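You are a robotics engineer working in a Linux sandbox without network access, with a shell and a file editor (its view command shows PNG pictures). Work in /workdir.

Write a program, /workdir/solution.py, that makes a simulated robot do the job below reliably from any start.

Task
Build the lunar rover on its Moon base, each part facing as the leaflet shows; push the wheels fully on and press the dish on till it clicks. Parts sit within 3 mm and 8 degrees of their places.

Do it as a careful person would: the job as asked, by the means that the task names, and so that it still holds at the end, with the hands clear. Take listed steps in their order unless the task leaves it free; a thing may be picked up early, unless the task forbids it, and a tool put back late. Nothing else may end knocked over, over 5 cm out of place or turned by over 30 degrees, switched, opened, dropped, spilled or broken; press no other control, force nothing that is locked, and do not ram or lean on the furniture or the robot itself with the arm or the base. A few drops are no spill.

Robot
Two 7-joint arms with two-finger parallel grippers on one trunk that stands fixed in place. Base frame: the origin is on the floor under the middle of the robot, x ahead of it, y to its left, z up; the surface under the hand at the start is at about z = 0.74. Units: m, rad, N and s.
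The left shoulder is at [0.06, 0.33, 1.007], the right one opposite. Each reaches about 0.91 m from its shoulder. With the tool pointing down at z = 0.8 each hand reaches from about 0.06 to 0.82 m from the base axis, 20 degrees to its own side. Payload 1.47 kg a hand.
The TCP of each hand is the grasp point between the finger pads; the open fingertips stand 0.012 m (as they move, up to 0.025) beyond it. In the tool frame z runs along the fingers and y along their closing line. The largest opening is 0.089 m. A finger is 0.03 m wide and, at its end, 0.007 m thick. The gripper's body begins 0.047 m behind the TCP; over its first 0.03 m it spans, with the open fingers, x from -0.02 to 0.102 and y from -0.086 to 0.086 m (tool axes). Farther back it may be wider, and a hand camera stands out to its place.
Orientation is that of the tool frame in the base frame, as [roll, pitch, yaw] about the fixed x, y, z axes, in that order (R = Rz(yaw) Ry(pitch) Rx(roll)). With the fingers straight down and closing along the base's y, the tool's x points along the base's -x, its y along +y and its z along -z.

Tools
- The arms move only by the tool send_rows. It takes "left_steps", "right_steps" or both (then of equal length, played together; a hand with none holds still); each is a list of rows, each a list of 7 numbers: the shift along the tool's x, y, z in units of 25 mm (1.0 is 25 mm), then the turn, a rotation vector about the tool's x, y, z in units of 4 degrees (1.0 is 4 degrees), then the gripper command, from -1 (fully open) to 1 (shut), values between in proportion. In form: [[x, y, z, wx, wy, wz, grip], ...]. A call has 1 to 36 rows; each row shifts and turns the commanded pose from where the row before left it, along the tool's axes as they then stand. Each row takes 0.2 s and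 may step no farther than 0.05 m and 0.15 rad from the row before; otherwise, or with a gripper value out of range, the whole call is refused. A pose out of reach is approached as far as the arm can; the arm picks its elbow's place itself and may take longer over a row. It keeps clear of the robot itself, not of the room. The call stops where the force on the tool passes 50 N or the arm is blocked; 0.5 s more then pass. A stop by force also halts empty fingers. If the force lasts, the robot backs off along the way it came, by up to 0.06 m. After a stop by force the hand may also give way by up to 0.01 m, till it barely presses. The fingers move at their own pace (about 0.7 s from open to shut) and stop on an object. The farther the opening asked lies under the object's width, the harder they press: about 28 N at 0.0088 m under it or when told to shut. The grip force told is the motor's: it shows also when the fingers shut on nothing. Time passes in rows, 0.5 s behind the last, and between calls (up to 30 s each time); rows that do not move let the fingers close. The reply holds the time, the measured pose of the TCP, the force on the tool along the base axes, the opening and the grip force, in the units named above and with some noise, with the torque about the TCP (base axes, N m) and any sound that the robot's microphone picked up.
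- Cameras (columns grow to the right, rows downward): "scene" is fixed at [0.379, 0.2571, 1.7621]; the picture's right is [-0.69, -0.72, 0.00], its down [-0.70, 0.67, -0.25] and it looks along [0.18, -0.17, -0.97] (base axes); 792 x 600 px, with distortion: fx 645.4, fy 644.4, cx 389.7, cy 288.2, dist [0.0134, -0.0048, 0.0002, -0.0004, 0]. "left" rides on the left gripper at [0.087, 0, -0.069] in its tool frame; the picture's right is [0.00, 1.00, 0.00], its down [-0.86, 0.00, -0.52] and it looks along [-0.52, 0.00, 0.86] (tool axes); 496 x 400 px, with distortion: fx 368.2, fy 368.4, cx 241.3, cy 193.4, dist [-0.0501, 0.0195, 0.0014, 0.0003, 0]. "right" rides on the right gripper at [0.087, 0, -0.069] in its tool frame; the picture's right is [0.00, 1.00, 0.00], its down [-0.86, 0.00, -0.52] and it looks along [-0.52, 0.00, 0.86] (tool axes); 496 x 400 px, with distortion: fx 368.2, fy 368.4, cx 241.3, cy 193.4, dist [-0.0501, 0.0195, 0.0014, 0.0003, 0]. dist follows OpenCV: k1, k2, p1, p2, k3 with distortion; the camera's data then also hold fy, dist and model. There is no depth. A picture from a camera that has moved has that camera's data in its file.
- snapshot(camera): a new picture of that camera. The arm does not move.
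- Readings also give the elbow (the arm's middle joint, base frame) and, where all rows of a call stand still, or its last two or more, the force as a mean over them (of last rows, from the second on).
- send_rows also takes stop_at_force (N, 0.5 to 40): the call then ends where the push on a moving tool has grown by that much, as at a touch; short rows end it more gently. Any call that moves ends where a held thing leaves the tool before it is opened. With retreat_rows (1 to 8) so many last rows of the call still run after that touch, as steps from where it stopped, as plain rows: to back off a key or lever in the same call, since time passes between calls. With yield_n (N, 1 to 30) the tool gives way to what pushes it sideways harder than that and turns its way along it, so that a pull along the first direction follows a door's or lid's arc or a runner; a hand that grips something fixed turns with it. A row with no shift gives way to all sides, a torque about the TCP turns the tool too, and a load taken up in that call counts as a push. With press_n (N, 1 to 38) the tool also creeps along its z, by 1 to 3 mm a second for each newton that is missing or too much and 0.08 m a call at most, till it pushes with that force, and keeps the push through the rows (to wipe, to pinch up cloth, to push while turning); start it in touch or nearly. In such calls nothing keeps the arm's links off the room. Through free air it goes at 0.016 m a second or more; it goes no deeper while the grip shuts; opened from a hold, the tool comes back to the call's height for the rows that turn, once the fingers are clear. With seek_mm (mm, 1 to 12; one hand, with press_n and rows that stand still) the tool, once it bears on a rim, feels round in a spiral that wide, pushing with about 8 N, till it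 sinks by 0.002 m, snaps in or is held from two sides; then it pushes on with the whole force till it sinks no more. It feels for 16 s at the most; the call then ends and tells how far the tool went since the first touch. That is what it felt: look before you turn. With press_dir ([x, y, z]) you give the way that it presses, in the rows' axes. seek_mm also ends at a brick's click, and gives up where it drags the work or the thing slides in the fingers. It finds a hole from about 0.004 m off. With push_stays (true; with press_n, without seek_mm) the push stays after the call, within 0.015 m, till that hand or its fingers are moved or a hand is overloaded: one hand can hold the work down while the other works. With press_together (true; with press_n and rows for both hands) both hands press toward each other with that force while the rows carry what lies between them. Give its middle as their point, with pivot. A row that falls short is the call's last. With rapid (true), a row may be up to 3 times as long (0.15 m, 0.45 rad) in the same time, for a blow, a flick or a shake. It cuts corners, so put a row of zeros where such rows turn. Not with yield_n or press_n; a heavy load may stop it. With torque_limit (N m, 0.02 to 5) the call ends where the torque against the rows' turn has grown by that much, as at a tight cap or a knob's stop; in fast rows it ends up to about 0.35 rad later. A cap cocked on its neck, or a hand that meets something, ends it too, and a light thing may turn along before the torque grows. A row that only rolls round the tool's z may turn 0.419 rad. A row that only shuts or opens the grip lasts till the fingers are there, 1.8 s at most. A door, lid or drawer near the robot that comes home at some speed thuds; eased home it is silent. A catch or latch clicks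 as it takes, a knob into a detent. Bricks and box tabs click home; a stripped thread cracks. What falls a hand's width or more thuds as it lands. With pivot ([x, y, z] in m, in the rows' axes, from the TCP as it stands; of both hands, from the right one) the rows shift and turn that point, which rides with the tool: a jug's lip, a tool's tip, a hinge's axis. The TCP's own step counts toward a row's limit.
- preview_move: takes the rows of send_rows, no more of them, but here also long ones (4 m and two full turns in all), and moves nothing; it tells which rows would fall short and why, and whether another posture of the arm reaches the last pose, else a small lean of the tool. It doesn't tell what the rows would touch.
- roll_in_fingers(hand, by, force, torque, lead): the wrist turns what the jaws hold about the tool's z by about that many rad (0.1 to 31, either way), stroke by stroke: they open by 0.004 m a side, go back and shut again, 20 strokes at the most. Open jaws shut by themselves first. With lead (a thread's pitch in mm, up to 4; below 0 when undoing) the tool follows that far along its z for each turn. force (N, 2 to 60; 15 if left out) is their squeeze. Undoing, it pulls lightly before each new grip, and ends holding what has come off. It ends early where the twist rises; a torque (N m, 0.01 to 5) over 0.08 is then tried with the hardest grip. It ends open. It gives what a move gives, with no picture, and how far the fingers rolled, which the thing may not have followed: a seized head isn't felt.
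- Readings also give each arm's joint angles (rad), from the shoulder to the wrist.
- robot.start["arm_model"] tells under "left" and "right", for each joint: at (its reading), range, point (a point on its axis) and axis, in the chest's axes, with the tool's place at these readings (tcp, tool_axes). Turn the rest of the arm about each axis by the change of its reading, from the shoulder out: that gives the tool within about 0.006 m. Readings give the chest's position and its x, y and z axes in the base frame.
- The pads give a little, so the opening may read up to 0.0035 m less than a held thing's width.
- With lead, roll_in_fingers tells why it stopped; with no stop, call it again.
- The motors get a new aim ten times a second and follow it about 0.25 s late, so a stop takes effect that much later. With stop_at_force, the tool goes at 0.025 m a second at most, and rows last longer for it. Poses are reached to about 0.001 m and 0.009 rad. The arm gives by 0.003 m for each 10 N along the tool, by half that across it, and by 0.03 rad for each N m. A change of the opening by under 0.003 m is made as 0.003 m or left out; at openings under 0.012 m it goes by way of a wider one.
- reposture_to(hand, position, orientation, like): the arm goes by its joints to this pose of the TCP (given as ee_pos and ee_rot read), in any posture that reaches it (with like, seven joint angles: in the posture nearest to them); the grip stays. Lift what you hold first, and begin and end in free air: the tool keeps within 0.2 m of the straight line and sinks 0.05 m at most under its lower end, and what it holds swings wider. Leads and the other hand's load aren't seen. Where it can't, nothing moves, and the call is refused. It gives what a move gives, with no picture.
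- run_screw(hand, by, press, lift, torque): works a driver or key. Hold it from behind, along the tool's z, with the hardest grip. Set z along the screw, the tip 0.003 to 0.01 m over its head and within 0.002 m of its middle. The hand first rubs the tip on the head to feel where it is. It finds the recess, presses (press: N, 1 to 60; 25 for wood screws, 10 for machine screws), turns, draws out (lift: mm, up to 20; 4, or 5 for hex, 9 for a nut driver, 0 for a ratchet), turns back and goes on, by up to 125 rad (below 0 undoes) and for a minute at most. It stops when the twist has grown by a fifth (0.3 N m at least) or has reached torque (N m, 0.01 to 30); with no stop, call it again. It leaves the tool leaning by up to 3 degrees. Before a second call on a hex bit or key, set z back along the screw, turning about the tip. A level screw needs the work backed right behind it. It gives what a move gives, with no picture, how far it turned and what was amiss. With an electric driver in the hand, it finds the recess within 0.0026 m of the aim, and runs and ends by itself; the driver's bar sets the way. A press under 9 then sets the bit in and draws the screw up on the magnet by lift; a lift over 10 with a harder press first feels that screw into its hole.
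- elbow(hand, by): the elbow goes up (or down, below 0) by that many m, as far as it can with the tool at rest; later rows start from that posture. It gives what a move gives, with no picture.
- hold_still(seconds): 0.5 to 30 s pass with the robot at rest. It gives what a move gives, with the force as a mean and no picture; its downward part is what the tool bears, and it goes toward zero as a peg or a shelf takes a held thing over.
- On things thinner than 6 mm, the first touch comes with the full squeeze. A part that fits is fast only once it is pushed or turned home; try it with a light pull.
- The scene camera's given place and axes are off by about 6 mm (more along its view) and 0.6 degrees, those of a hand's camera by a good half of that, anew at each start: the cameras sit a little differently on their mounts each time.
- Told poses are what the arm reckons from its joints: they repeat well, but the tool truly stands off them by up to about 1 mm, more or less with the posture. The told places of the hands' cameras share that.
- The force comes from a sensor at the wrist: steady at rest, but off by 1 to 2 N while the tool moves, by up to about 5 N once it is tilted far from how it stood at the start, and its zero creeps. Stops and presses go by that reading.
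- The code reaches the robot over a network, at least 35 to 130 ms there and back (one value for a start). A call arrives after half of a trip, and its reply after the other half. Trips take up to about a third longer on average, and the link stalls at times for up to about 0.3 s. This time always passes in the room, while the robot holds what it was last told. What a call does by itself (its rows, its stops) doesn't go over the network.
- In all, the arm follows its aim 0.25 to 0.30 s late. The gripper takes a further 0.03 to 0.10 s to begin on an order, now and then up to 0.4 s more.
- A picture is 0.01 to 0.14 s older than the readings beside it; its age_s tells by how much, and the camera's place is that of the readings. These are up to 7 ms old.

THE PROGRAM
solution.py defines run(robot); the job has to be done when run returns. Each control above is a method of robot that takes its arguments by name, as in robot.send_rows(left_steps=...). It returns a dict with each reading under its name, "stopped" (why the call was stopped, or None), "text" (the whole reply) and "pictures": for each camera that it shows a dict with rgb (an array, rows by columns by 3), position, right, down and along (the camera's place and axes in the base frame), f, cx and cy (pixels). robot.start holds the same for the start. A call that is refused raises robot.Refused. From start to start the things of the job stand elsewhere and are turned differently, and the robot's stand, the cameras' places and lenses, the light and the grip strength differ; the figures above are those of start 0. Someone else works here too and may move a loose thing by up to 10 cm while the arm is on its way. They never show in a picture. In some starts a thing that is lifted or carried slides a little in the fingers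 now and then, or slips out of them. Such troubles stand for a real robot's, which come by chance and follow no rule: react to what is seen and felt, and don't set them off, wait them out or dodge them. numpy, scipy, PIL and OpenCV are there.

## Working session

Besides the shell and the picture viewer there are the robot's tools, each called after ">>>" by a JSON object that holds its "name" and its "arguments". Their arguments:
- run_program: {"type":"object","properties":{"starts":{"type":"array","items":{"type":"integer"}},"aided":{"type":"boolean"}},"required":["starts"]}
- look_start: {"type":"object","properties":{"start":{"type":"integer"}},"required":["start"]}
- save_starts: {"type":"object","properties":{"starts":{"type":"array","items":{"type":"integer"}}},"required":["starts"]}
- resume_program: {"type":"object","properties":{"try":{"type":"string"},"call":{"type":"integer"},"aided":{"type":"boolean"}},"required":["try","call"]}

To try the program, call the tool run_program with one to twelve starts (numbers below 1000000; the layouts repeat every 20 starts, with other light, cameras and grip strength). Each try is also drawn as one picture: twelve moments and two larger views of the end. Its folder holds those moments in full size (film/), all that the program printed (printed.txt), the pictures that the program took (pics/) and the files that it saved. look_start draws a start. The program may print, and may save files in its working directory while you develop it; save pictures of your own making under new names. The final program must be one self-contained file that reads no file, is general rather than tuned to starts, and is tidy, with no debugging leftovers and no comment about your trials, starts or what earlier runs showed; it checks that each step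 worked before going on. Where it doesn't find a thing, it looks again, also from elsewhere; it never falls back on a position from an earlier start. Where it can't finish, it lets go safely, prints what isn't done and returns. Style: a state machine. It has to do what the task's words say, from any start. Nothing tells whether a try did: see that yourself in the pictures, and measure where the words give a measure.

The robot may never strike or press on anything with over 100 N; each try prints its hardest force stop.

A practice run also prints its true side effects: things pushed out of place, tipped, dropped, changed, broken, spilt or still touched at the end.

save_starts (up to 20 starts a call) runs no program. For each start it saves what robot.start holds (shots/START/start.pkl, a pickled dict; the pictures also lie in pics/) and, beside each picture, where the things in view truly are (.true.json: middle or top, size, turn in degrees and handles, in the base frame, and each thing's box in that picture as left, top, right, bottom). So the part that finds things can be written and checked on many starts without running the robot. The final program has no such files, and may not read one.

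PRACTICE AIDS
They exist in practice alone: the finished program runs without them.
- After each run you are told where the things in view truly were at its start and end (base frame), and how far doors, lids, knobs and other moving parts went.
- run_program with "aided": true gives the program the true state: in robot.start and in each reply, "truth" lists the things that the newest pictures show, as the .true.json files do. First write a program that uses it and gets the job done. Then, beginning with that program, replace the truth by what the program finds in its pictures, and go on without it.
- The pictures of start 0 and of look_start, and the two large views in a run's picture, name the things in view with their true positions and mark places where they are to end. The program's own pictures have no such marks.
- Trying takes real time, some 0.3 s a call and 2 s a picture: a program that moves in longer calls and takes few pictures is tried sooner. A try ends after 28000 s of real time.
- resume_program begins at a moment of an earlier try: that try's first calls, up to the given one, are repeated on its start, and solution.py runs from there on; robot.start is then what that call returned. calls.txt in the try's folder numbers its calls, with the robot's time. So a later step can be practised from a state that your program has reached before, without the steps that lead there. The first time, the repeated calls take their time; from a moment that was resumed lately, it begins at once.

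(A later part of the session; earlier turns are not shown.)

```bash
cd /workdir/dev; cat p1_geom.py p2_models.py
```

```text
from collections import Counter
from copy import copy
from dataclasses import dataclass
from functools import cached_property, lru_cache
from itertools import product

import cv2
import numpy as np
from scipy.spatial import ConvexHull
from scipy.spatial.transform import Rotation

MM = 1e-3
DEG = np.pi / 180
EX, EY, EZ = np.eye(3)


# ---------------------------------------------------------------- poses

def frame(position=(0, 0, 0), rotation=None):
    """4 x 4 pose from a position and a rotation matrix."""
    pose = np.eye(4)
    pose[:3, 3] = position
    if rotation is not None:
        pose[:3, :3] = rotation
    return pose


def rot(vectors):
    vectors = np.array(vectors, float)
    return Rotation.from_rotvec(vectors.reshape(-1, 3)).as_matrix().reshape(vectors.shape + (3,))


def rotvec(matrix):
    return Rotation.from_matrix(matrix[:3, :3]).as_rotvec()


def planar(x, y, z, yaw=0.0):
    return frame((x, y, z), rot(EZ * yaw))


def inverse(pose):
    return frame(-pose[:3, :3].T @ pose[:3, 3], pose[:3, :3].T)


def shifted(pose, shift):
    return frame(pose[:3, 3] + shift, pose[:3, :3])


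def apply(pose, points):
    return np.asarray(points) @ pose[:3, :3].T + pose[:3, 3]


def nudge(twist):
    """Pose from a shift and a rotation vector."""
    return frame(twist[:3], rot(twist[3:]))


def twist_of(pose):
    return np.r_[pose[:3, 3], rotvec(pose)]


def gap_between(pose, other):
    """How far apart two poses are: in m and in rad."""
    twist = twist_of(inverse(pose) @ other)
    return np.linalg.norm(twist[:3]), np.linalg.norm(twist[3:])


def yaw_of(pose):
    return float(np.arctan2(pose[1, 0], pose[0, 0]))


def wrap(angle, period=2 * np.pi):
    return (angle + period / 2) % period - period / 2


def unit(vectors):
    return vectors / np.maximum(np.linalg.norm(vectors, axis=-1, keepdims=True), 1e-12)


# ---------------------------------------------------------------- shapes

WHITE, GREY, BLACK, ORANGE, BLUE, GOLD = range(6)


class Shape:
    """A part's surface, given in mm and kept in m: triangles that hide things, edges that show."""

    def __init__(self):
        self.tris = np.zeros((0, 3, 3))
        self.tri_paint = np.zeros(0, int)
        self.ends = np.zeros((0, 2, 3))
        self.normals = np.zeros((0, 2, 3))
        self.crease = np.zeros(0)
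        self.outline = np.zeros(0)
        self.decals = []

    def _edges(self, start, end, normal_a, normal_b, crease, outline):
        count = len(start)
        self.ends = np.r_[self.ends, np.stack([start, end], 1)]
        self.normals = np.r_[self.normals, np.stack([normal_a, normal_b], 1)]
        self.crease = np.r_[self.crease, np.broadcast_to(crease, count)]
        self.outline = np.r_[self.outline, np.broadcast_to(outline, count)]

    def loft(self, rings, paint, crease=0.5, outline=1.0):
        """A solid through rings of equally many points; crease and outline weigh its edges."""
        a = np.array(rings, float) * MM
        b = np.roll(a, -1, 1)
        centres = np.broadcast_to(a.mean(1, keepdims=True), a.shape)
        tris = np.concatenate([np.stack(corners, -2).reshape(-1, 3, 3) for corners in (
            (a[:-1], b[:-1], b[1:]), (a[:-1], b[1:], a[1:]),
            (centres[0], b[0], a[0]), (centres[-1], a[-1], b[-1]))])
        if np.linalg.det(tris).sum() < 0:
            return self.loft(np.array(rings)[:, ::-1], paint, crease, outline)
        side = unit(np.cross(b[1:] - a[:-1], a[1:] - b[:-1]))
        first = unit(np.cross(b[0] - centres[0], a[0] - centres[0]))
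        last = unit(np.cross(a[-1] - centres[-1], b[-1] - centres[-1]))
        faces = np.concatenate([first[None], side, last[None]])
        for edge in ((a, b, faces[:-1], faces[1:]), (a[:-1], a[1:], side, np.roll(side, 1, 1))):
            start, end, one, other = (item.reshape(-1, 3) for item in edge)
            sharp = np.sum(one * other, 1) < np.cos(35 * DEG)
            self._edges(start, end, one, other, crease * sharp, outline)
        self.tris = np.r_[self.tris, tris]
        self.tri_paint = np.r_[self.tri_paint, np.full(len(tris), paint)]
        return self

    def box(self, x, y, z, paint, **weights):
        corners = [(x[0], y[0]), (x[1], y[0]), (x[1], y[1]), (x[0], y[1])]
        return self.loft([[(u, v, w) for u, v in corners] for w in z], paint, **weights)

    def lathe(self, profile, paint, centre=(0, 0, 0), axis=2, sides=20, **weights):
        """A turned solid; the profile lists (radius, place along the axis)."""
        return self.loft([circle(r, h, axis, sides) + centre for r, h in profile], paint, **weights)

    def mark(self, points, normal, weight=1.0, closed=False):
        """A painted line on a face with that normal."""
        points = np.array(points, float) * MM
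        start, end = (points, np.roll(points, -1, 0)) if closed else (points[:-1], points[1:])
        normal = np.broadcast_to(normal, start.shape)
        self._edges(start, end, normal, normal, weight, 0.0)
        return self

    def decal(self, middle, halves, paint):
        """Another paint on the faces within a box."""
        self.decals.append((np.array(middle) * MM, np.array(halves) * MM, paint))
        return self

    def add(self, other, pose):
        """Takes in another shape that stands at this pose."""
        self.tris = np.r_[self.tris, apply(pose, other.tris)]
        self.ends = np.r_[self.ends, apply(pose, other.ends)]
        self.normals = np.r_[self.normals, other.normals @ pose[:3, :3].T]
        for name in ("tri_paint", "crease", "outline"):
            setattr(self, name, np.r_[getattr(self, name), getattr(other, name)])
        return self

    def scatter(self, count):
        """Points spread evenly over the surface, and the triangle of each."""
        sides = self.tris[:, 1:] - self.tris[:, :1]
        area = np.cumsum(np.linalg.norm(np.cross(sides[:, 0], sides[:, 1]), axis=1))
        index = np.searchsorted(area, (np.arange(count) + 0.5) / count * area[-1])
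        shares = np.arange(count)[:, None] * (0.7548777, 0.5698403) % 1
        shares = np.where(shares.sum(1, keepdims=True) > 1, 1 - shares, shares)
        return self.tris[index, 0] + np.einsum("nk,nki->ni", shares, sides[index]), index

    @cached_property
    def cloud(self):
        """Points on the faces and edges, about 3 mm apart."""
        along = np.linspace(self.ends[:, 0], self.ends[:, 1], 60).reshape(-1, 3)
        points = np.r_[along, self.scatter(12000)[0]]
        return points[np.unique(np.round(points / (3 * MM)), axis=0, return_index=True)[1]]

    @cached_property
    def specks(self):
        """A few points on the faces, with their normals and paints."""
        points, index = self.scatter(500)
        sides, paints = self.tris[index, 1:] - self.tris[index, :1], self.tri_paint[index]
        for middle, halves, paint in self.decals:
            paints[np.all(np.abs(points - middle) < halves, 1)] = paint
        return points, unit(np.cross(sides[:, 0], sides[:, 1])), paints

    @cached_property
    def middle(self):
        return (self.cloud.min(0) + self.cloud.max(0)) / 2


def circle(radius, height, axis=2, sides=20):
    angle = (np.arange(sides) + 0.5) * 2 * np.pi / sides
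    radius = radius * (1 + (np.pi / sides) ** 2 / 3)
    ring = np.c_[radius * np.cos(angle), radius * np.sin(angle), np.full(sides, height)]
    return np.roll(ring, (axis + 1) % 3, axis=1)


def span(middle, size):
    return middle - size / 2, middle + size / 2


def hidden(points, tris, margin=0.4 * MM):
    """Which points lie behind the triangles; all in camera axes."""
    if not len(points) or not len(tris):
        return np.zeros(len(points), bool)
    flat = tris[..., :2] / np.maximum(tris[..., 2:], 1e-3)
    seen = points[:, :2] / points[:, 2:]
    near = np.all((flat.max(1) >= seen.min(0)) & (flat.min(1) <= seen.max(0)), 1)
    tris = tris[near & (tris[..., 2].min(1) > 0.01)]
    tris = tris[np.linalg.det(tris) < -1e-13]
    if not len(tris):
        return np.zeros(len(points), bool)
    dual = np.linalg.inv(tris).astype(np.float32)
    points = (points - margin * unit(points)).astype(np.float32)
    a, b, c = (points @ dual[:, :, k].T for k in range(3))
    return np.any((a >= 0) & (b >= 0) & (c >= 0) & (a + b + c > 1), 1)
# ---------------------------------------------------------------- the kit
# Every part has its origin under the middle of its socket; +y is the rover's rear.

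def trapezoid(front_half, rear_half, front, rear, z):
    return [(-front_half, front, z), (front_half, front, z), (rear_half, rear, z), (-rear_half, rear, z)]


def base_shape():
    shape = Shape().box((-84.9, 84.9), (-124.5, 124.5), (0, 15), GREY, crease=1.0)
    shape.loft([trapezoid(16.8, 27.1, -45.8, 40.1, 15), trapezoid(16.8, 27.1, -45.8, 40.1, 31.3),
                trapezoid(13.8, 23.1, -42.4, 36.6, 31.3), trapezoid(12.4, 21.7, -41, 35.2, 29.9),
                trapezoid(12.4, 21.7, -41, 35.2, 15)], BLACK)
    for x, y, radius in ((-66.9, 97.4, 9.7), (-18.6, 86.1, 6.6), (-18.2, 61.8, 7.5), (-34.4, 44.4, 8.6),
                         (47.2, 75.2, 9.5), (-53.2, 7.3, 6), (37.7, -52.7, 4.6), (-60.6, -90, 5.7),
                         (16.8, -106.4, 9.4)):
        shape.mark(circle(radius, 15, 2, 12) + (x, y, 0), EZ, 0.5, closed=True)
    return shape


def chassis_shape():
    shape = Shape().box((-42.4, 42.4), (-114.9, 99.9), (26.4, 33.7), GREY)
    shape.loft([trapezoid(11.5, 20.5, -40, 34, z) for z in (0, 26.4)], BLACK, crease=0, outline=0.1)
    stud, faint = (33.7, 44), {"crease": 0.4, "outline": 0.4}
    for side in (-1, 1):
        for y in (-68, 68):
            shape.lathe([(3, side * 46.2), (3, side * 65.6), (2, side * 66.6)], GREY, (0, y, 30), 0, 12, crease=0)
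            shape.lathe([(3.9, side * 42.4), (3.9, side * 46.2)], BLACK, (0, y, 30), 0, 12)
            shape.box(span(side * 33, 6.8), span(y, 12.8), stud, GREY, **faint)
        shape.box(span(side * 21, 15.8), span(22, 9.8), stud, GREY, **faint)
    shape.box(span(0, 13.8), span(-20, 6.8), stud, GREY, **faint)
    shape.box(span(24, 7.9), span(-103, 7.9), stud, GREY, **faint)
    shape.lathe([(4.4, stud[0]), (4.4, stud[1])], GREY, (-24, -103, 0), 2, 12, **faint)
    shape.box(span(0, 29.2), (-79.7, -44.6), (33.7, 51.7), GOLD)
    shape.box(span(0, 29.7), (60.3, 93.7), (33.7, 51.6), GREY, **faint)
    for y in (66.1, 69.1, 85.1, 88.1):
        shape.mark([(-15, y, 51.9), (15, y, 51.9)], EZ)
    return shape


def wheel_shape():
    shape = Shape().lathe([(18.4, -5), (18.4, -8.6), (24.5, -8.6), (26.8, -6.6), (26.8, 6.6), (24.5, 8.6),
                           (18.4, 8.6), (18.4, 5)], BLACK, axis=0, sides=36, crease=0)
    shape.lathe([(7, -8.1), (7, 8.1)], GREY, axis=0, sides=16, crease=0.2, outline=0.2)
    for side in (-1, 1):
        shape.mark(circle(18.4, side * 8.6, 0, 24), side * EX, closed=True)
        shape.mark(circle(3.1, side * 8.1, 0, 12), side * EX, closed=True)
    return shape


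def fender_shape():
    shape = Shape().box(span(0, 14.7), span(0, 21.8), (0, 28.3), ORANGE)
    section = ((7.2, 29.7), (33, 29.7), (33, 32.5), (7.2, 32.5))
    return shape.loft([[(x, r * np.sin(a), r * np.cos(a) - 4.2) for x, r in section]
                       for a in np.linspace(-59.4, 59.4, 17) * DEG], ORANGE, crease=0.2)


def seat_shape():
    shape = Shape().box(span(0, 30), span(0, 26), (0, 12), GREY, crease=0.3, outline=0.4)
    shape.box(span(0, 33.5), (-16.5, 16.8), (12, 16.3), BLUE, crease=0.3)
    shape.box(span(0, 33.3), (11.5, 16.9), (16.3, 45), BLUE, crease=0.3)
    for y in (-9.75, -7.45, 1.25, 3.55):
        shape.mark([(-16.7, y, 16.5), (16.7, y, 16.5)], EZ)
    for z in (25.15, 27.45, 35.05, 37.35):
        shape.mark([(-16.7, 11.2, z), (16.7, 11.2, z)], -EY, 0.5)
        shape.mark([(-16.7, 17.2, z), (16.7, 17.2, z)], EY, 0.5)
    return shape


def console_shape():
    shape = Shape().box(span(0, 23.7), span(0, 15.8), (0, 22.5), BLACK, crease=0.1)
    shape.box(span(0, 27.5), span(0, 15.6), (22.5, 41), BLACK, crease=0.2)
    shape.decal((0, 0, 41), (14, 8, 0.1), GREY)
    for x in (-7, 7):
        shape.mark(circle(4.8, 41, 2, 12) * (1, 0.83, 1) + (x, 2.4, 0), EZ, closed=True)
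        shape.mark(circle(4.7, 7.8, 1, 12) + (x, 0, 34.2), EY, closed=True)
        shape.decal((x, 2.4, 41), (4.3, 3.6, 0.1), WHITE).decal((x, 7.8, 34.2), (4.3, 0.1, 4.3), WHITE)
    for x in (-9.2, -3.1, 3.1, 9.2):
        shape.mark(circle(2.4, 41, 2, 4) * (1, 0.83, 1) + (x, -4.8, 0), EZ, 0.5, closed=True)
    return shape


def camera_shape():
    shape = Shape().box(span(0, 17.9), span(0, 17.9), (0, 11.6), GREY)
    shape.box(span(0, 8.5), span(0, 8), (11.6, 22.4), GREY, crease=0.2, outline=0.5)
    shape.box(span(0, 15.4), (-9.7, 13.7), (22.4, 37.4), GOLD)
    return shape.lathe([(5.6, -9.7), (5.6, -20.7)], BLACK, (0, 0, 29.9), 1, 16, crease=0.2)


def mast_shape():
    shape = Shape().lathe([(9.5, 0), (9.5, 12), (5.9, 12), (5.9, 55), (8, 55), (8, 58), (4, 58), (4, 65.2)], WHITE)
    for z in (34.3, 38):
        ring = circle(6.1, z, 2, 16)
        shape.mark(ring, unit((ring + np.roll(ring, -1, 0)) * (1, 1, 0)), 1.5, closed=True)
    return shape


def dish_shape():
    shape = Shape().lathe([(8.9, 0), (8.9, 11)], GREY)
    shape.lathe([(8.9, 11), (17.4, 12), (27, 18.1), (27, 20.8), (17.4, 14.5), (6, 11.9)], GOLD, sides=36, crease=0.3)
    return shape.lathe([(6, 11.9), (6, 32.6)], GREY)


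SHAPES = {"base": base_shape(), "chassis": chassis_shape(), "wheel": wheel_shape(), "fender": fender_shape(),
          "seat": seat_shape(), "console": console_shape(), "camera": camera_shape(), "mast": mast_shape(),
          "dish": dish_shape()}
TABLE = 0.740
FLOORS = (TABLE, TABLE + 4 * MM)  # the table's top and the trays' floor


@lru_cache(None)
def symmetries(kind):
    """The turns that leave a part looking as before."""
    angles = np.arange(0, 360, 15) * DEG
    if kind == "wheel":
        return np.array([frame(rotation=rot(EZ * flip) @ rot(EX * a)) for flip in (0, np.pi) for a in angles])
    if kind in ("mast", "dish"):
        return np.array([frame(rotation=rot(EZ * a)) for a in angles])
    return np.eye(4)[None]


@lru_cache(None)
def rests(kind):
    """The ways that a part can lie on a level top, upright first: poses that put its weight over the origin."""
    tris = SHAPES[kind].tris
    volumes = np.linalg.det(tris)
    weight = volumes @ tris.sum(1) / (4 * volumes.sum())
    planes = ConvexHull(tris.reshape(-1, 3)).equations
    downs, heights = planes[:, :3], -planes[:, :3] @ weight - planes[:, 3]
    stable = ((weight + heights[:, None] * downs) @ downs.T + planes[:, 3]).max(1) < 0.02 * MM
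    found = []
    for k in sorted(np.flatnonzero(stable), key=lambda k: downs[k, 2]):
        if all((symmetries(kind)[:, :3, :3] @ downs[k] @ pose[2, :3]).min() > -np.cos(12 * DEG) for pose in found):
            axes = Rotation.align_vectors([-EZ, EX], [downs[k], EX + 0.01 * EY], [1e6, 1])[0].as_matrix()
            found.append(frame(EZ * heights[k] - axes @ weight, axes))
    return found[:1] if kind in ("base", "chassis") else found


@dataclass(eq=False)
class Thing:
    kind: str
    pose: np.ndarray
    shape: Shape = None

    def __post_init__(self):
        self.shape = self.shape or SHAPES[self.kind]

    @property
    def cloud(self):
        return apply(self.pose, self.shape.cloud)

    @property
    def middle(self):
        return apply(self.pose, self.shape.middle)


@dataclass(eq=False)
class Place:
    """Where a part belongs on its host, the way that it goes on there, and how far."""
    kind: str
    host: str
    pose: np.ndarray
    way: np.ndarray
    depth: float
    part: Thing = None
    done: bool = False


SAG = {"fender": frame((0.3 * MM, 0, 0.55 * MM), rot(EY * 4.5 * DEG))}  # a fender's weight leans it on its stud


def leaflet():
    """The places in the leaflet's order."""
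    def stud(kind, x, y, yaw=0.0):
        return Place(kind, "chassis", planar(x * MM, y * MM, 33.7 * MM, yaw), -EZ, 10.4 * MM)

    corners = [(side, y) for side in (-1, 1) for y in (-68, 68)]
    return [Place("chassis", "base", frame(EZ * 15.5 * MM), -EZ, 16 * MM),
            *(Place("wheel", "chassis", frame(np.array([54.5 * side, y, 30]) * MM), -side * EX, 20.4 * MM)
              for side, y in corners),
            *(stud("fender", 33 * side, y, np.pi * (side < 0)) for side, y in corners),
            stud("seat", -21, 22), stud("seat", 21, 22), stud("console", 0, -20),
            stud("camera", 24, -103), stud("mast", -24, -103),
            Place("dish", "mast", frame(EZ * 58 * MM), -EZ, 7.2 * MM)]


# ---------------------------------------------------------------- the hand

OPEN, EMPTY = 0.0887, 0.002
DOWN = np.diag([-1.0, 1.0, -1.0])
CAMERA_PITCH = 31.1 * DEG
MOUNT = frame((0.087, 0, -0.069), rot(-EY * CAMERA_PITCH) @ rot(EZ * np.pi / 2))


def finger_reach(opening):
    """How far the fingertips stand beyond the TCP."""
    return np.sqrt(0.055 ** 2 - ((opening - 0.0183) / 2) ** 2) - 0.031


@lru_cache(16)
def fingers_shape(opening):
    """Both fingers in the tool's axes, a little larger than they are."""
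    tip, inner = finger_reach(opening) / MM, opening / 2 / MM
    shape = Shape()
    for side in (-1, 1):
        shape.box((-16.5, 16.5), (side * (inner - 0.4), side * (inner + 8.5)), (tip - 42, tip + 1), BLACK)
        shape.box((-11, 11), (side * (inner + 1), side * (inner + 18)), (tip - 75, tip - 9), BLACK)
    return shape


def finger_marks(opening):
    """The fingers' edges that the hand's camera sees against the room."""
    tip, inner = finger_reach(opening) / MM - 0.35, opening / 2 / MM
    shape = Shape()
    for side in (-1, 1):
        pad, joint, back = (side * (inner + y) for y in (0.1, 2, 7.66))
        shape.mark([(-14.3, pad, tip - 27), (-14.3, pad, tip + 0.1), (14.3, pad, tip + 0.1)], -side * EY)
        shape.mark([(15.4, joint, tip - 0.1), (15.4, back, tip - 0.1), (15.4, back, tip - 11)], EX)
    return shape
```

```bash
cd /workdir/dev; cat p3_view.py p4_fit.py
```

```text
# ---------------------------------------------------------------- pictures

class View:
    """A hand camera's picture, with its lens and the pose of the tool that carried it."""

    def __init__(self, picture, position, opening, eye):
        self.rgb = blur(picture["rgb"], 0.6)
        self.size = np.array(self.rgb.shape[1::-1])
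        self.focal = np.array([picture["f"], picture.get("fy", picture["f"])], float)
        self.centre = np.array([picture["cx"], picture["cy"]], float)
        self.dist = np.array(picture.get("dist", np.zeros(5)), float)
        axes = Rotation.from_matrix(np.array([picture["right"], picture["down"], picture["along"]], float).T)
        self.tool = frame(position, axes.as_matrix() @ MOUNT[:3, :3].T)
        self.opening, self.eye = opening, eye

    @property
    def pose(self):
        return self.tool @ MOUNT @ self.eye

    def blockers(self, things=()):
        """The triangles of the fingers and of these things, in the camera's axes."""
        to_camera = inverse(self.pose)
        return np.concatenate([apply(to_camera @ self.tool, fingers_shape(self.opening).tris)]
                              + [apply(to_camera @ thing.pose, thing.shape.tris) for thing in things])

    def pixels(self, points):
        """Pixels of points given in the camera's axes."""
        depth = np.maximum(points[..., 2], 1e-3)
        x, y = np.clip(points[..., 0] / depth, -1.2, 1.2), np.clip(points[..., 1] / depth, -1.2, 1.2)
        k1, k2, p1, p2, k3 = self.dist
        rr = x * x + y * y
        gain = 1 + rr * (k1 + rr * (k2 + rr * k3))
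        return np.stack([x * gain + 2 * p1 * x * y + p2 * (rr + 2 * x * x),
                         y * gain + p1 * (rr + 2 * y * y) + 2 * p2 * x * y], -1) * self.focal + self.centre

    def project(self, points):
        return self.pixels(apply(inverse(self.pose), points))

    def inside(self, pixels, border=3):
        return np.all((pixels >= border) & (pixels <= self.size - 1 - border), -1)

    def on_plane(self, pixels, height):
        """Where the rays of these pixels meet a level plane."""
        matrix = np.array([[self.focal[0], 0, self.centre[0]], [0, self.focal[1], self.centre[1]], [0, 0, 1]])
        flat = cv2.undistortPoints(np.array(pixels, float).reshape(-1, 1, 2), matrix, self.dist).reshape(-1, 2)
        pose = self.pose
        rays = np.c_[flat, np.ones(len(flat))] @ pose[:3, :3].T
        return pose[:3, 3] + rays * (height - pose[2, 3]) / np.minimum(rays[:, 2:], -0.05)

    @cached_property
    def edges(self):
        """For eight directions, how clearly each pixel lies on or next to an edge across that direction."""
        gx, gy = (cv2.Sobel(self.rgb, -1, k, 1 - k, scale=1 / 8) for k in (1, 0))
        xx, xy, yy = (np.sum(a * b, 2) for a, b in ((gx, gx), (gx, gy), (gy, gy)))
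        energy, heading = xx + yy, np.arctan2(2 * xy, xx - yy)
        clear = energy / (energy + (0.06 * (self.rgb.mean(2) + 40)) ** 2)
        maps = [clear * np.maximum(np.cos(heading - k * np.pi / 4), 0) ** 2 for k in range(8)]
        return np.array([blur(item, 0.8) for item in maps])

    @cached_property
    def tint(self):
        """Red and blue against green, as logarithms."""
        return np.log((self.rgb[..., ::2] + 8) / (self.rgb[..., 1:2] + 8))

    @cached_property
    def paints(self):
        """For each paint, how much each pixel looks like it."""
        red, blue, light = self.tint[..., 0], self.tint[..., 1], self.rgb.max(2)
        colour = blur(np.hypot(red + 0.03, blue - 0.03), 1)
        size = int(0.05 * self.focal[0] / max(self.pose[2, 3] - TABLE - 0.03, 0.1)) | 1
        around = cv2.morphologyEx(blur(light, 2), cv2.MORPH_CLOSE, np.ones((size, size), np.uint8))
        dark, plain = ramp(light / (around + 1), 0.75, 0.5), ramp(colour, 0.34, 0.22)
        usual = cv2.medianBlur(np.clip(colour * 400, 0, 255).astype(np.uint8), size) / 400
        white = ramp(usual - colour, 0.01, 0.05) * plain * (1 - dark)
        orange = ramp(red + 0.12 * ramp(light, 240, 253), 0.32, 0.44)
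        gold = ramp(blue, -0.48, -0.68) * ramp(red, 0.46, 0.36)
        return np.array([white, plain, dark * (1 - orange) * (1 - gold), orange, ramp(blue, 0.1, 0.22), gold],
                        np.float32)

    @cached_property
    def wood(self):
        """From 1 where the table's top shows (the commonest warm colour) to -1 where it doesn't; 0 in glare."""
        warmth = blur(self.tint[..., 0] - self.tint[..., 1], 1)
        usual = np.median(np.r_[warmth[(warmth > 0.33) & (warmth < 0.75)], 0.45])
        wood = ramp(np.abs(warmth - usual), 0.18, 0.11)
        return (wood - (1 - wood) * ramp(self.rgb[..., 0], 252, 240)).astype(np.float32)

    @cached_property
    def free(self):
        """Which pixels the fingers leave free."""
        columns, rows = np.meshgrid(*(np.arange(2, size, 4) for size in self.size))
        rays = np.c_[(np.c_[columns.ravel(), rows.ravel()] - self.centre) / self.focal, np.ones(rows.size)]
        mask = ~hidden(rays, self.blockers()).reshape(rows.shape)
        return cv2.resize(cv2.erode(mask.astype(np.float32), np.ones((3, 3))), self.rgb.shape[1::-1])

    def shows(self, points):
        """How free the view of these points is."""
        pixels = self.project(points)
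        return lookup(self.free, pixels) * self.inside(pixels)


def blur(image, sigma):
    return cv2.GaussianBlur(np.asarray(image, np.float32), (0, 0), sigma)


def ramp(values, nothing, full):
    return np.clip((values - nothing) / (full - nothing), 0, 1)


def lookup(image, pixels):
    pixels = pixels.astype(np.float32)
    return cv2.remap(image, pixels[..., 0], pixels[..., 1], cv2.INTER_LINEAR, borderMode=cv2.BORDER_REPLICATE)


class Trace:
    """Points along the edges of a shape that a view should show."""

    def __init__(self, shape, local, view, blockers, spacing=3.0):
        eye = inverse(local)[:3, 3]
        facing = np.einsum("eki,ei->ek", shape.normals, unit(eye - shape.ends.mean(1)))
        rim = (facing[:, 0] > 0) != (facing[:, 1] > 0)
        weight = np.where(rim, shape.outline, shape.crease * (facing.min(1) > 0.12))
        edges = np.flatnonzero(weight > 0)
        ends = view.pixels(apply(local, shape.ends[edges]))
        reach = np.r_[0, np.cumsum(np.minimum(np.linalg.norm(ends[:, 1] - ends[:, 0], axis=1), 600))]
        marks = np.arange(spacing / 2, reach[-1], spacing)
        index = np.searchsorted(reach, marks) - 1
        edge, share = edges[index], (marks - reach[index]) / np.diff(reach)[index]
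        way = shape.ends[edge, 1] - shape.ends[edge, 0]
        points = shape.ends[edge, 0] + way * share[:, None]
        seen = apply(local, points)
        pixels = view.pixels(seen)
        keep = view.inside(pixels) & (seen[:, 2] > 0.03)
        keep[keep] = ~hidden(seen[keep], np.r_[apply(local, shape.tris), blockers])
        self.points, self.pixels, self.weight = points[keep], pixels[keep], weight[edge[keep]]
        ahead = view.pixels(apply(local, self.points + 0.1 * MM * unit(way[keep]))) - self.pixels
        self.normal = unit(ahead[:, ::-1] * (1, -1))

    def contrast(self, view, offsets):
        """The picture's step and brightness at each offset (pixels, half a pixel apart) across each point."""
        offsets = np.r_[offsets[0] - 1, offsets[0] - 0.5, offsets, offsets[-1] + 0.5, offsets[-1] + 1]
        across = self.pixels[:, None] + offsets[None, :, None] * self.normal[:, None]
        along = self.normal[:, None, ::-1] * (1, -1)
        colour = sum(lookup(view.rgb, across + k * along) for k in (-1.2, 0, 1.2)) / 3
        step = colour[:, 3:-1] - colour[:, 1:-3]
        return np.linalg.norm(step, axis=2), (colour[:, 4:] + colour[:, :-4]).mean(2) / 2


class Skin:
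    """Points on the faces of a shape that a view should show, with their paints."""

    def __init__(self, shape, local, view, blockers):
        points, normals, paints = shape.specks
        seen = apply(local, points)
        facing, pixels = -np.sum(normals @ local[:3, :3].T * unit(seen), 1), view.pixels(seen)
        keep = facing > 0.1
        keep[keep] = ~hidden(seen[keep], apply(local, shape.tris))
        whole = keep.sum()
        keep[keep] = view.inside(pixels[keep]) & ~hidden(seen[keep], blockers)
        self.points, self.pixels, self.paints = points[keep], pixels[keep], paints[keep]
        self.shown = keep.sum() / max(whole, 1)
        share = np.bincount(self.paints, facing[keep], 6)[self.paints]
        self.weight = facing[keep] / np.sqrt(share)
        self.weight /= self.weight.sum() + 1e-9

    def scores(self, view, reach):
        return shift_scores(view.paints, self.paints, self.pixels, self.weight, reach)
# ---------------------------------------------------------------- fitting shapes to pictures

def slopes(trace, local, view):
    """How far each point of a trace moves across its edge with each of the shape's six motions."""
    steps = view.pixels(apply(local, trace.points)[:, None] + 1e-5 * np.eye(3)) - trace.pixels[:, None]
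    slope = np.einsum("nki,ni->nk", steps, trace.normal) / 1e-5 @ local[:3, :3]
    return np.c_[slope, np.cross(trace.points, slope)]


def match(trace, view, sigma):
    """The offset of the picture's edge from each point of a trace, and how much to trust it."""
    limit = max(2.0, np.ceil(2.5 * sigma))
    offsets = np.arange(-limit, limit + 0.01, 0.5)
    step, level = trace.contrast(view, offsets)
    strength = (step / (level + 40))[:, 1:-1]
    clear = strength ** 2 / (strength ** 2 + 0.08 ** 2)
    clear *= (step[:, 1:-1] >= step[:, :-2]) & (step[:, 1:-1] > step[:, 2:])
    best = np.argmax(clear * np.sqrt(strength) * np.exp(-0.5 * (offsets[1:-1] / sigma) ** 2), 1)
    rows = np.arange(len(best))
    before, peak, after = (step[rows, best + k] for k in range(3))
    vertex = 0.25 * (before - after) / np.minimum(before - 2 * peak + after, -1e-6)
    offset = offsets[best + 1] + np.clip(vertex, -0.5, 0.5)
    return offset, clear[rows, best] * np.exp(-0.5 * (offset / sigma) ** 2)


def refine(shape, pose, views, slack, others=(), prior=None, sigmas=(3, 2, 1.5, 1, 0.8)):
    """Fits a shape's pose to the views' edges; slack is how far it may go (mm and degrees, own axes).

    Gives the pose and its support: the share of the shape's edges that the pictures bear out.
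    """
    stiffness = np.diag(1 / (np.array(slack, float) * np.repeat((MM, DEG), 3)) ** 2)
    blockers = [view.blockers(others) if others is not None else np.zeros((0, 3, 3)) for view in views]
    to_prior, support = inverse(pose if prior is None else prior), 0.0
    for sigma in sigmas:
        normal, pull = stiffness.copy(), -stiffness @ twist_of(to_prior @ pose)
        found = expected = 0.0
        for view, blocker in zip(views, blockers):
            local = inverse(view.pose) @ pose
            trace = Trace(shape, local, view, blocker)
            if len(trace.points) < 8:
                continue
            offset, trust = match(trace, view, sigma)
            slope = slopes(trace, local, view)
            weighted = slope.T * (trust * trace.weight) / max(sigma, 1.0) ** 2
            normal += weighted @ slope
            pull += weighted @ offset
            found += trust @ trace.weight
            expected += trace.weight.sum()
        pose = pose @ nudge(np.linalg.solve(normal, pull))
        support = found / (expected + 5)
    return pose, support


def shift_scores(maps, layers, pixels, weight, reach):
    """The weighted sum of maps[layer] over the pixels, for each shift of them all by up to reach."""
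    steps = np.arange(-reach, reach + 1)
    x, y = (np.clip(np.rint(pixels[:, k, None]).astype(int) + steps, 0, maps.shape[2 - k] - 1) for k in (0, 1))
    return np.tensordot(weight, maps[layers[:, None, None], y[:, :, None], x[:, None, :]], 1)


def edge_scores(trace, view, reach):
    layers = np.rint(np.arctan2(trace.normal[:, 1], trace.normal[:, 0]) * 8 / np.pi).astype(int) % 8
    return shift_scores(view.edges, layers, trace.pixels, trace.weight / (trace.weight.sum() + 5), reach)


def best_shift(scores):
    row, column = np.unravel_index(np.argmax(scores), scores.shape)
    return scores[row, column], np.array([column, row]) - len(scores) // 2


def slide(pose, point, view, shift, normal=EZ):
    """Moves a pose within a plane so that this point of it goes by that many pixels in the view."""
    basis = np.linalg.svd(normal[None])[2][1:]
    pixel = view.project(point)
    slope = (view.project(point + MM * basis) - pixel) / MM
    return shifted(pose, np.linalg.lstsq(slope.T, shift, rcond=None)[0] @ basis)


def locate(shape, pose, view, slack, others=(), reach=20, turns=(0,), axis=EZ, depths=(0,), tries=1):
    """Finds a shape near a pose, and gives its pose and support.

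    Tries turns about the axis, shifts across it and depths (mm) along the line of sight; refines the best.
    """
    blockers, to_camera, trials = view.blockers(others), inverse(view.pose), []
    sight = unit(apply(pose, shape.middle) - view.pose[:3, 3])
    for angle, depth in product(turns, depths):
        turned = frame(pose[:3, 3] + depth * MM * (sight - sight @ axis * axis), rot(axis * angle * DEG) @ pose[:3, :3])
        trace = Trace(shape, to_camera @ turned, view, blockers, 4)
        if len(trace.points) >= 8:
            score, shift = best_shift(edge_scores(trace, view, reach))
            trials.append((score, slide(turned, apply(turned, trace.points.mean(0)), view, shift, axis)))
    starts = [pose] + [start for _, start in sorted(trials, key=lambda trial: -trial[0])[:tries]]
    return max((refine(shape, start, [view], slack, others) for start in starts), key=lambda fit: fit[1])


def locate_in(axes, thing, view, slack, others=(), **search):
    """locate with the slack and the turns counted about other axes than the thing's own."""
    offset = inverse(axes) @ thing.pose
    axes, support = locate(Shape().add(thing.shape, offset), axes, view, slack, others, **search)
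    return axes @ offset, support


def painted(shape, pose, view, others=()):
    """How well a shape's paints agree with the view, and how much of the shape shows."""
    skin = Skin(shape, inverse(view.pose) @ pose, view, view.blockers(others))
    return skin.scores(view, 0).item(), skin.shown


def calibrate(views):
    """How the camera truly sits on its mount, from the open fingers in these views; None if they don't show."""
    view = copy(views[0])
    view.rgb, view.tool, view.eye = np.max([item.rgb for item in views], 0), inverse(MOUNT), np.eye(4)
    marks = Shape().add(finger_marks(np.mean([item.opening for item in views])), view.tool)
    slack, nominal = (3, 3, 3, 0.3, 0.3, 0.3), np.eye(4)
    starts = [frame((x * MM, y * MM, 0)) for x in (-4, 0, 4) for y in (-4, 0, 4)]
    pose, support = max((refine(marks, start, [view], slack, None, nominal, (9, 6, 4, 3, 2, 1.5, 1, 1))
                         for start in starts), key=lambda fit: fit[1])
    return inverse(pose) if support > 0.5 else None
```

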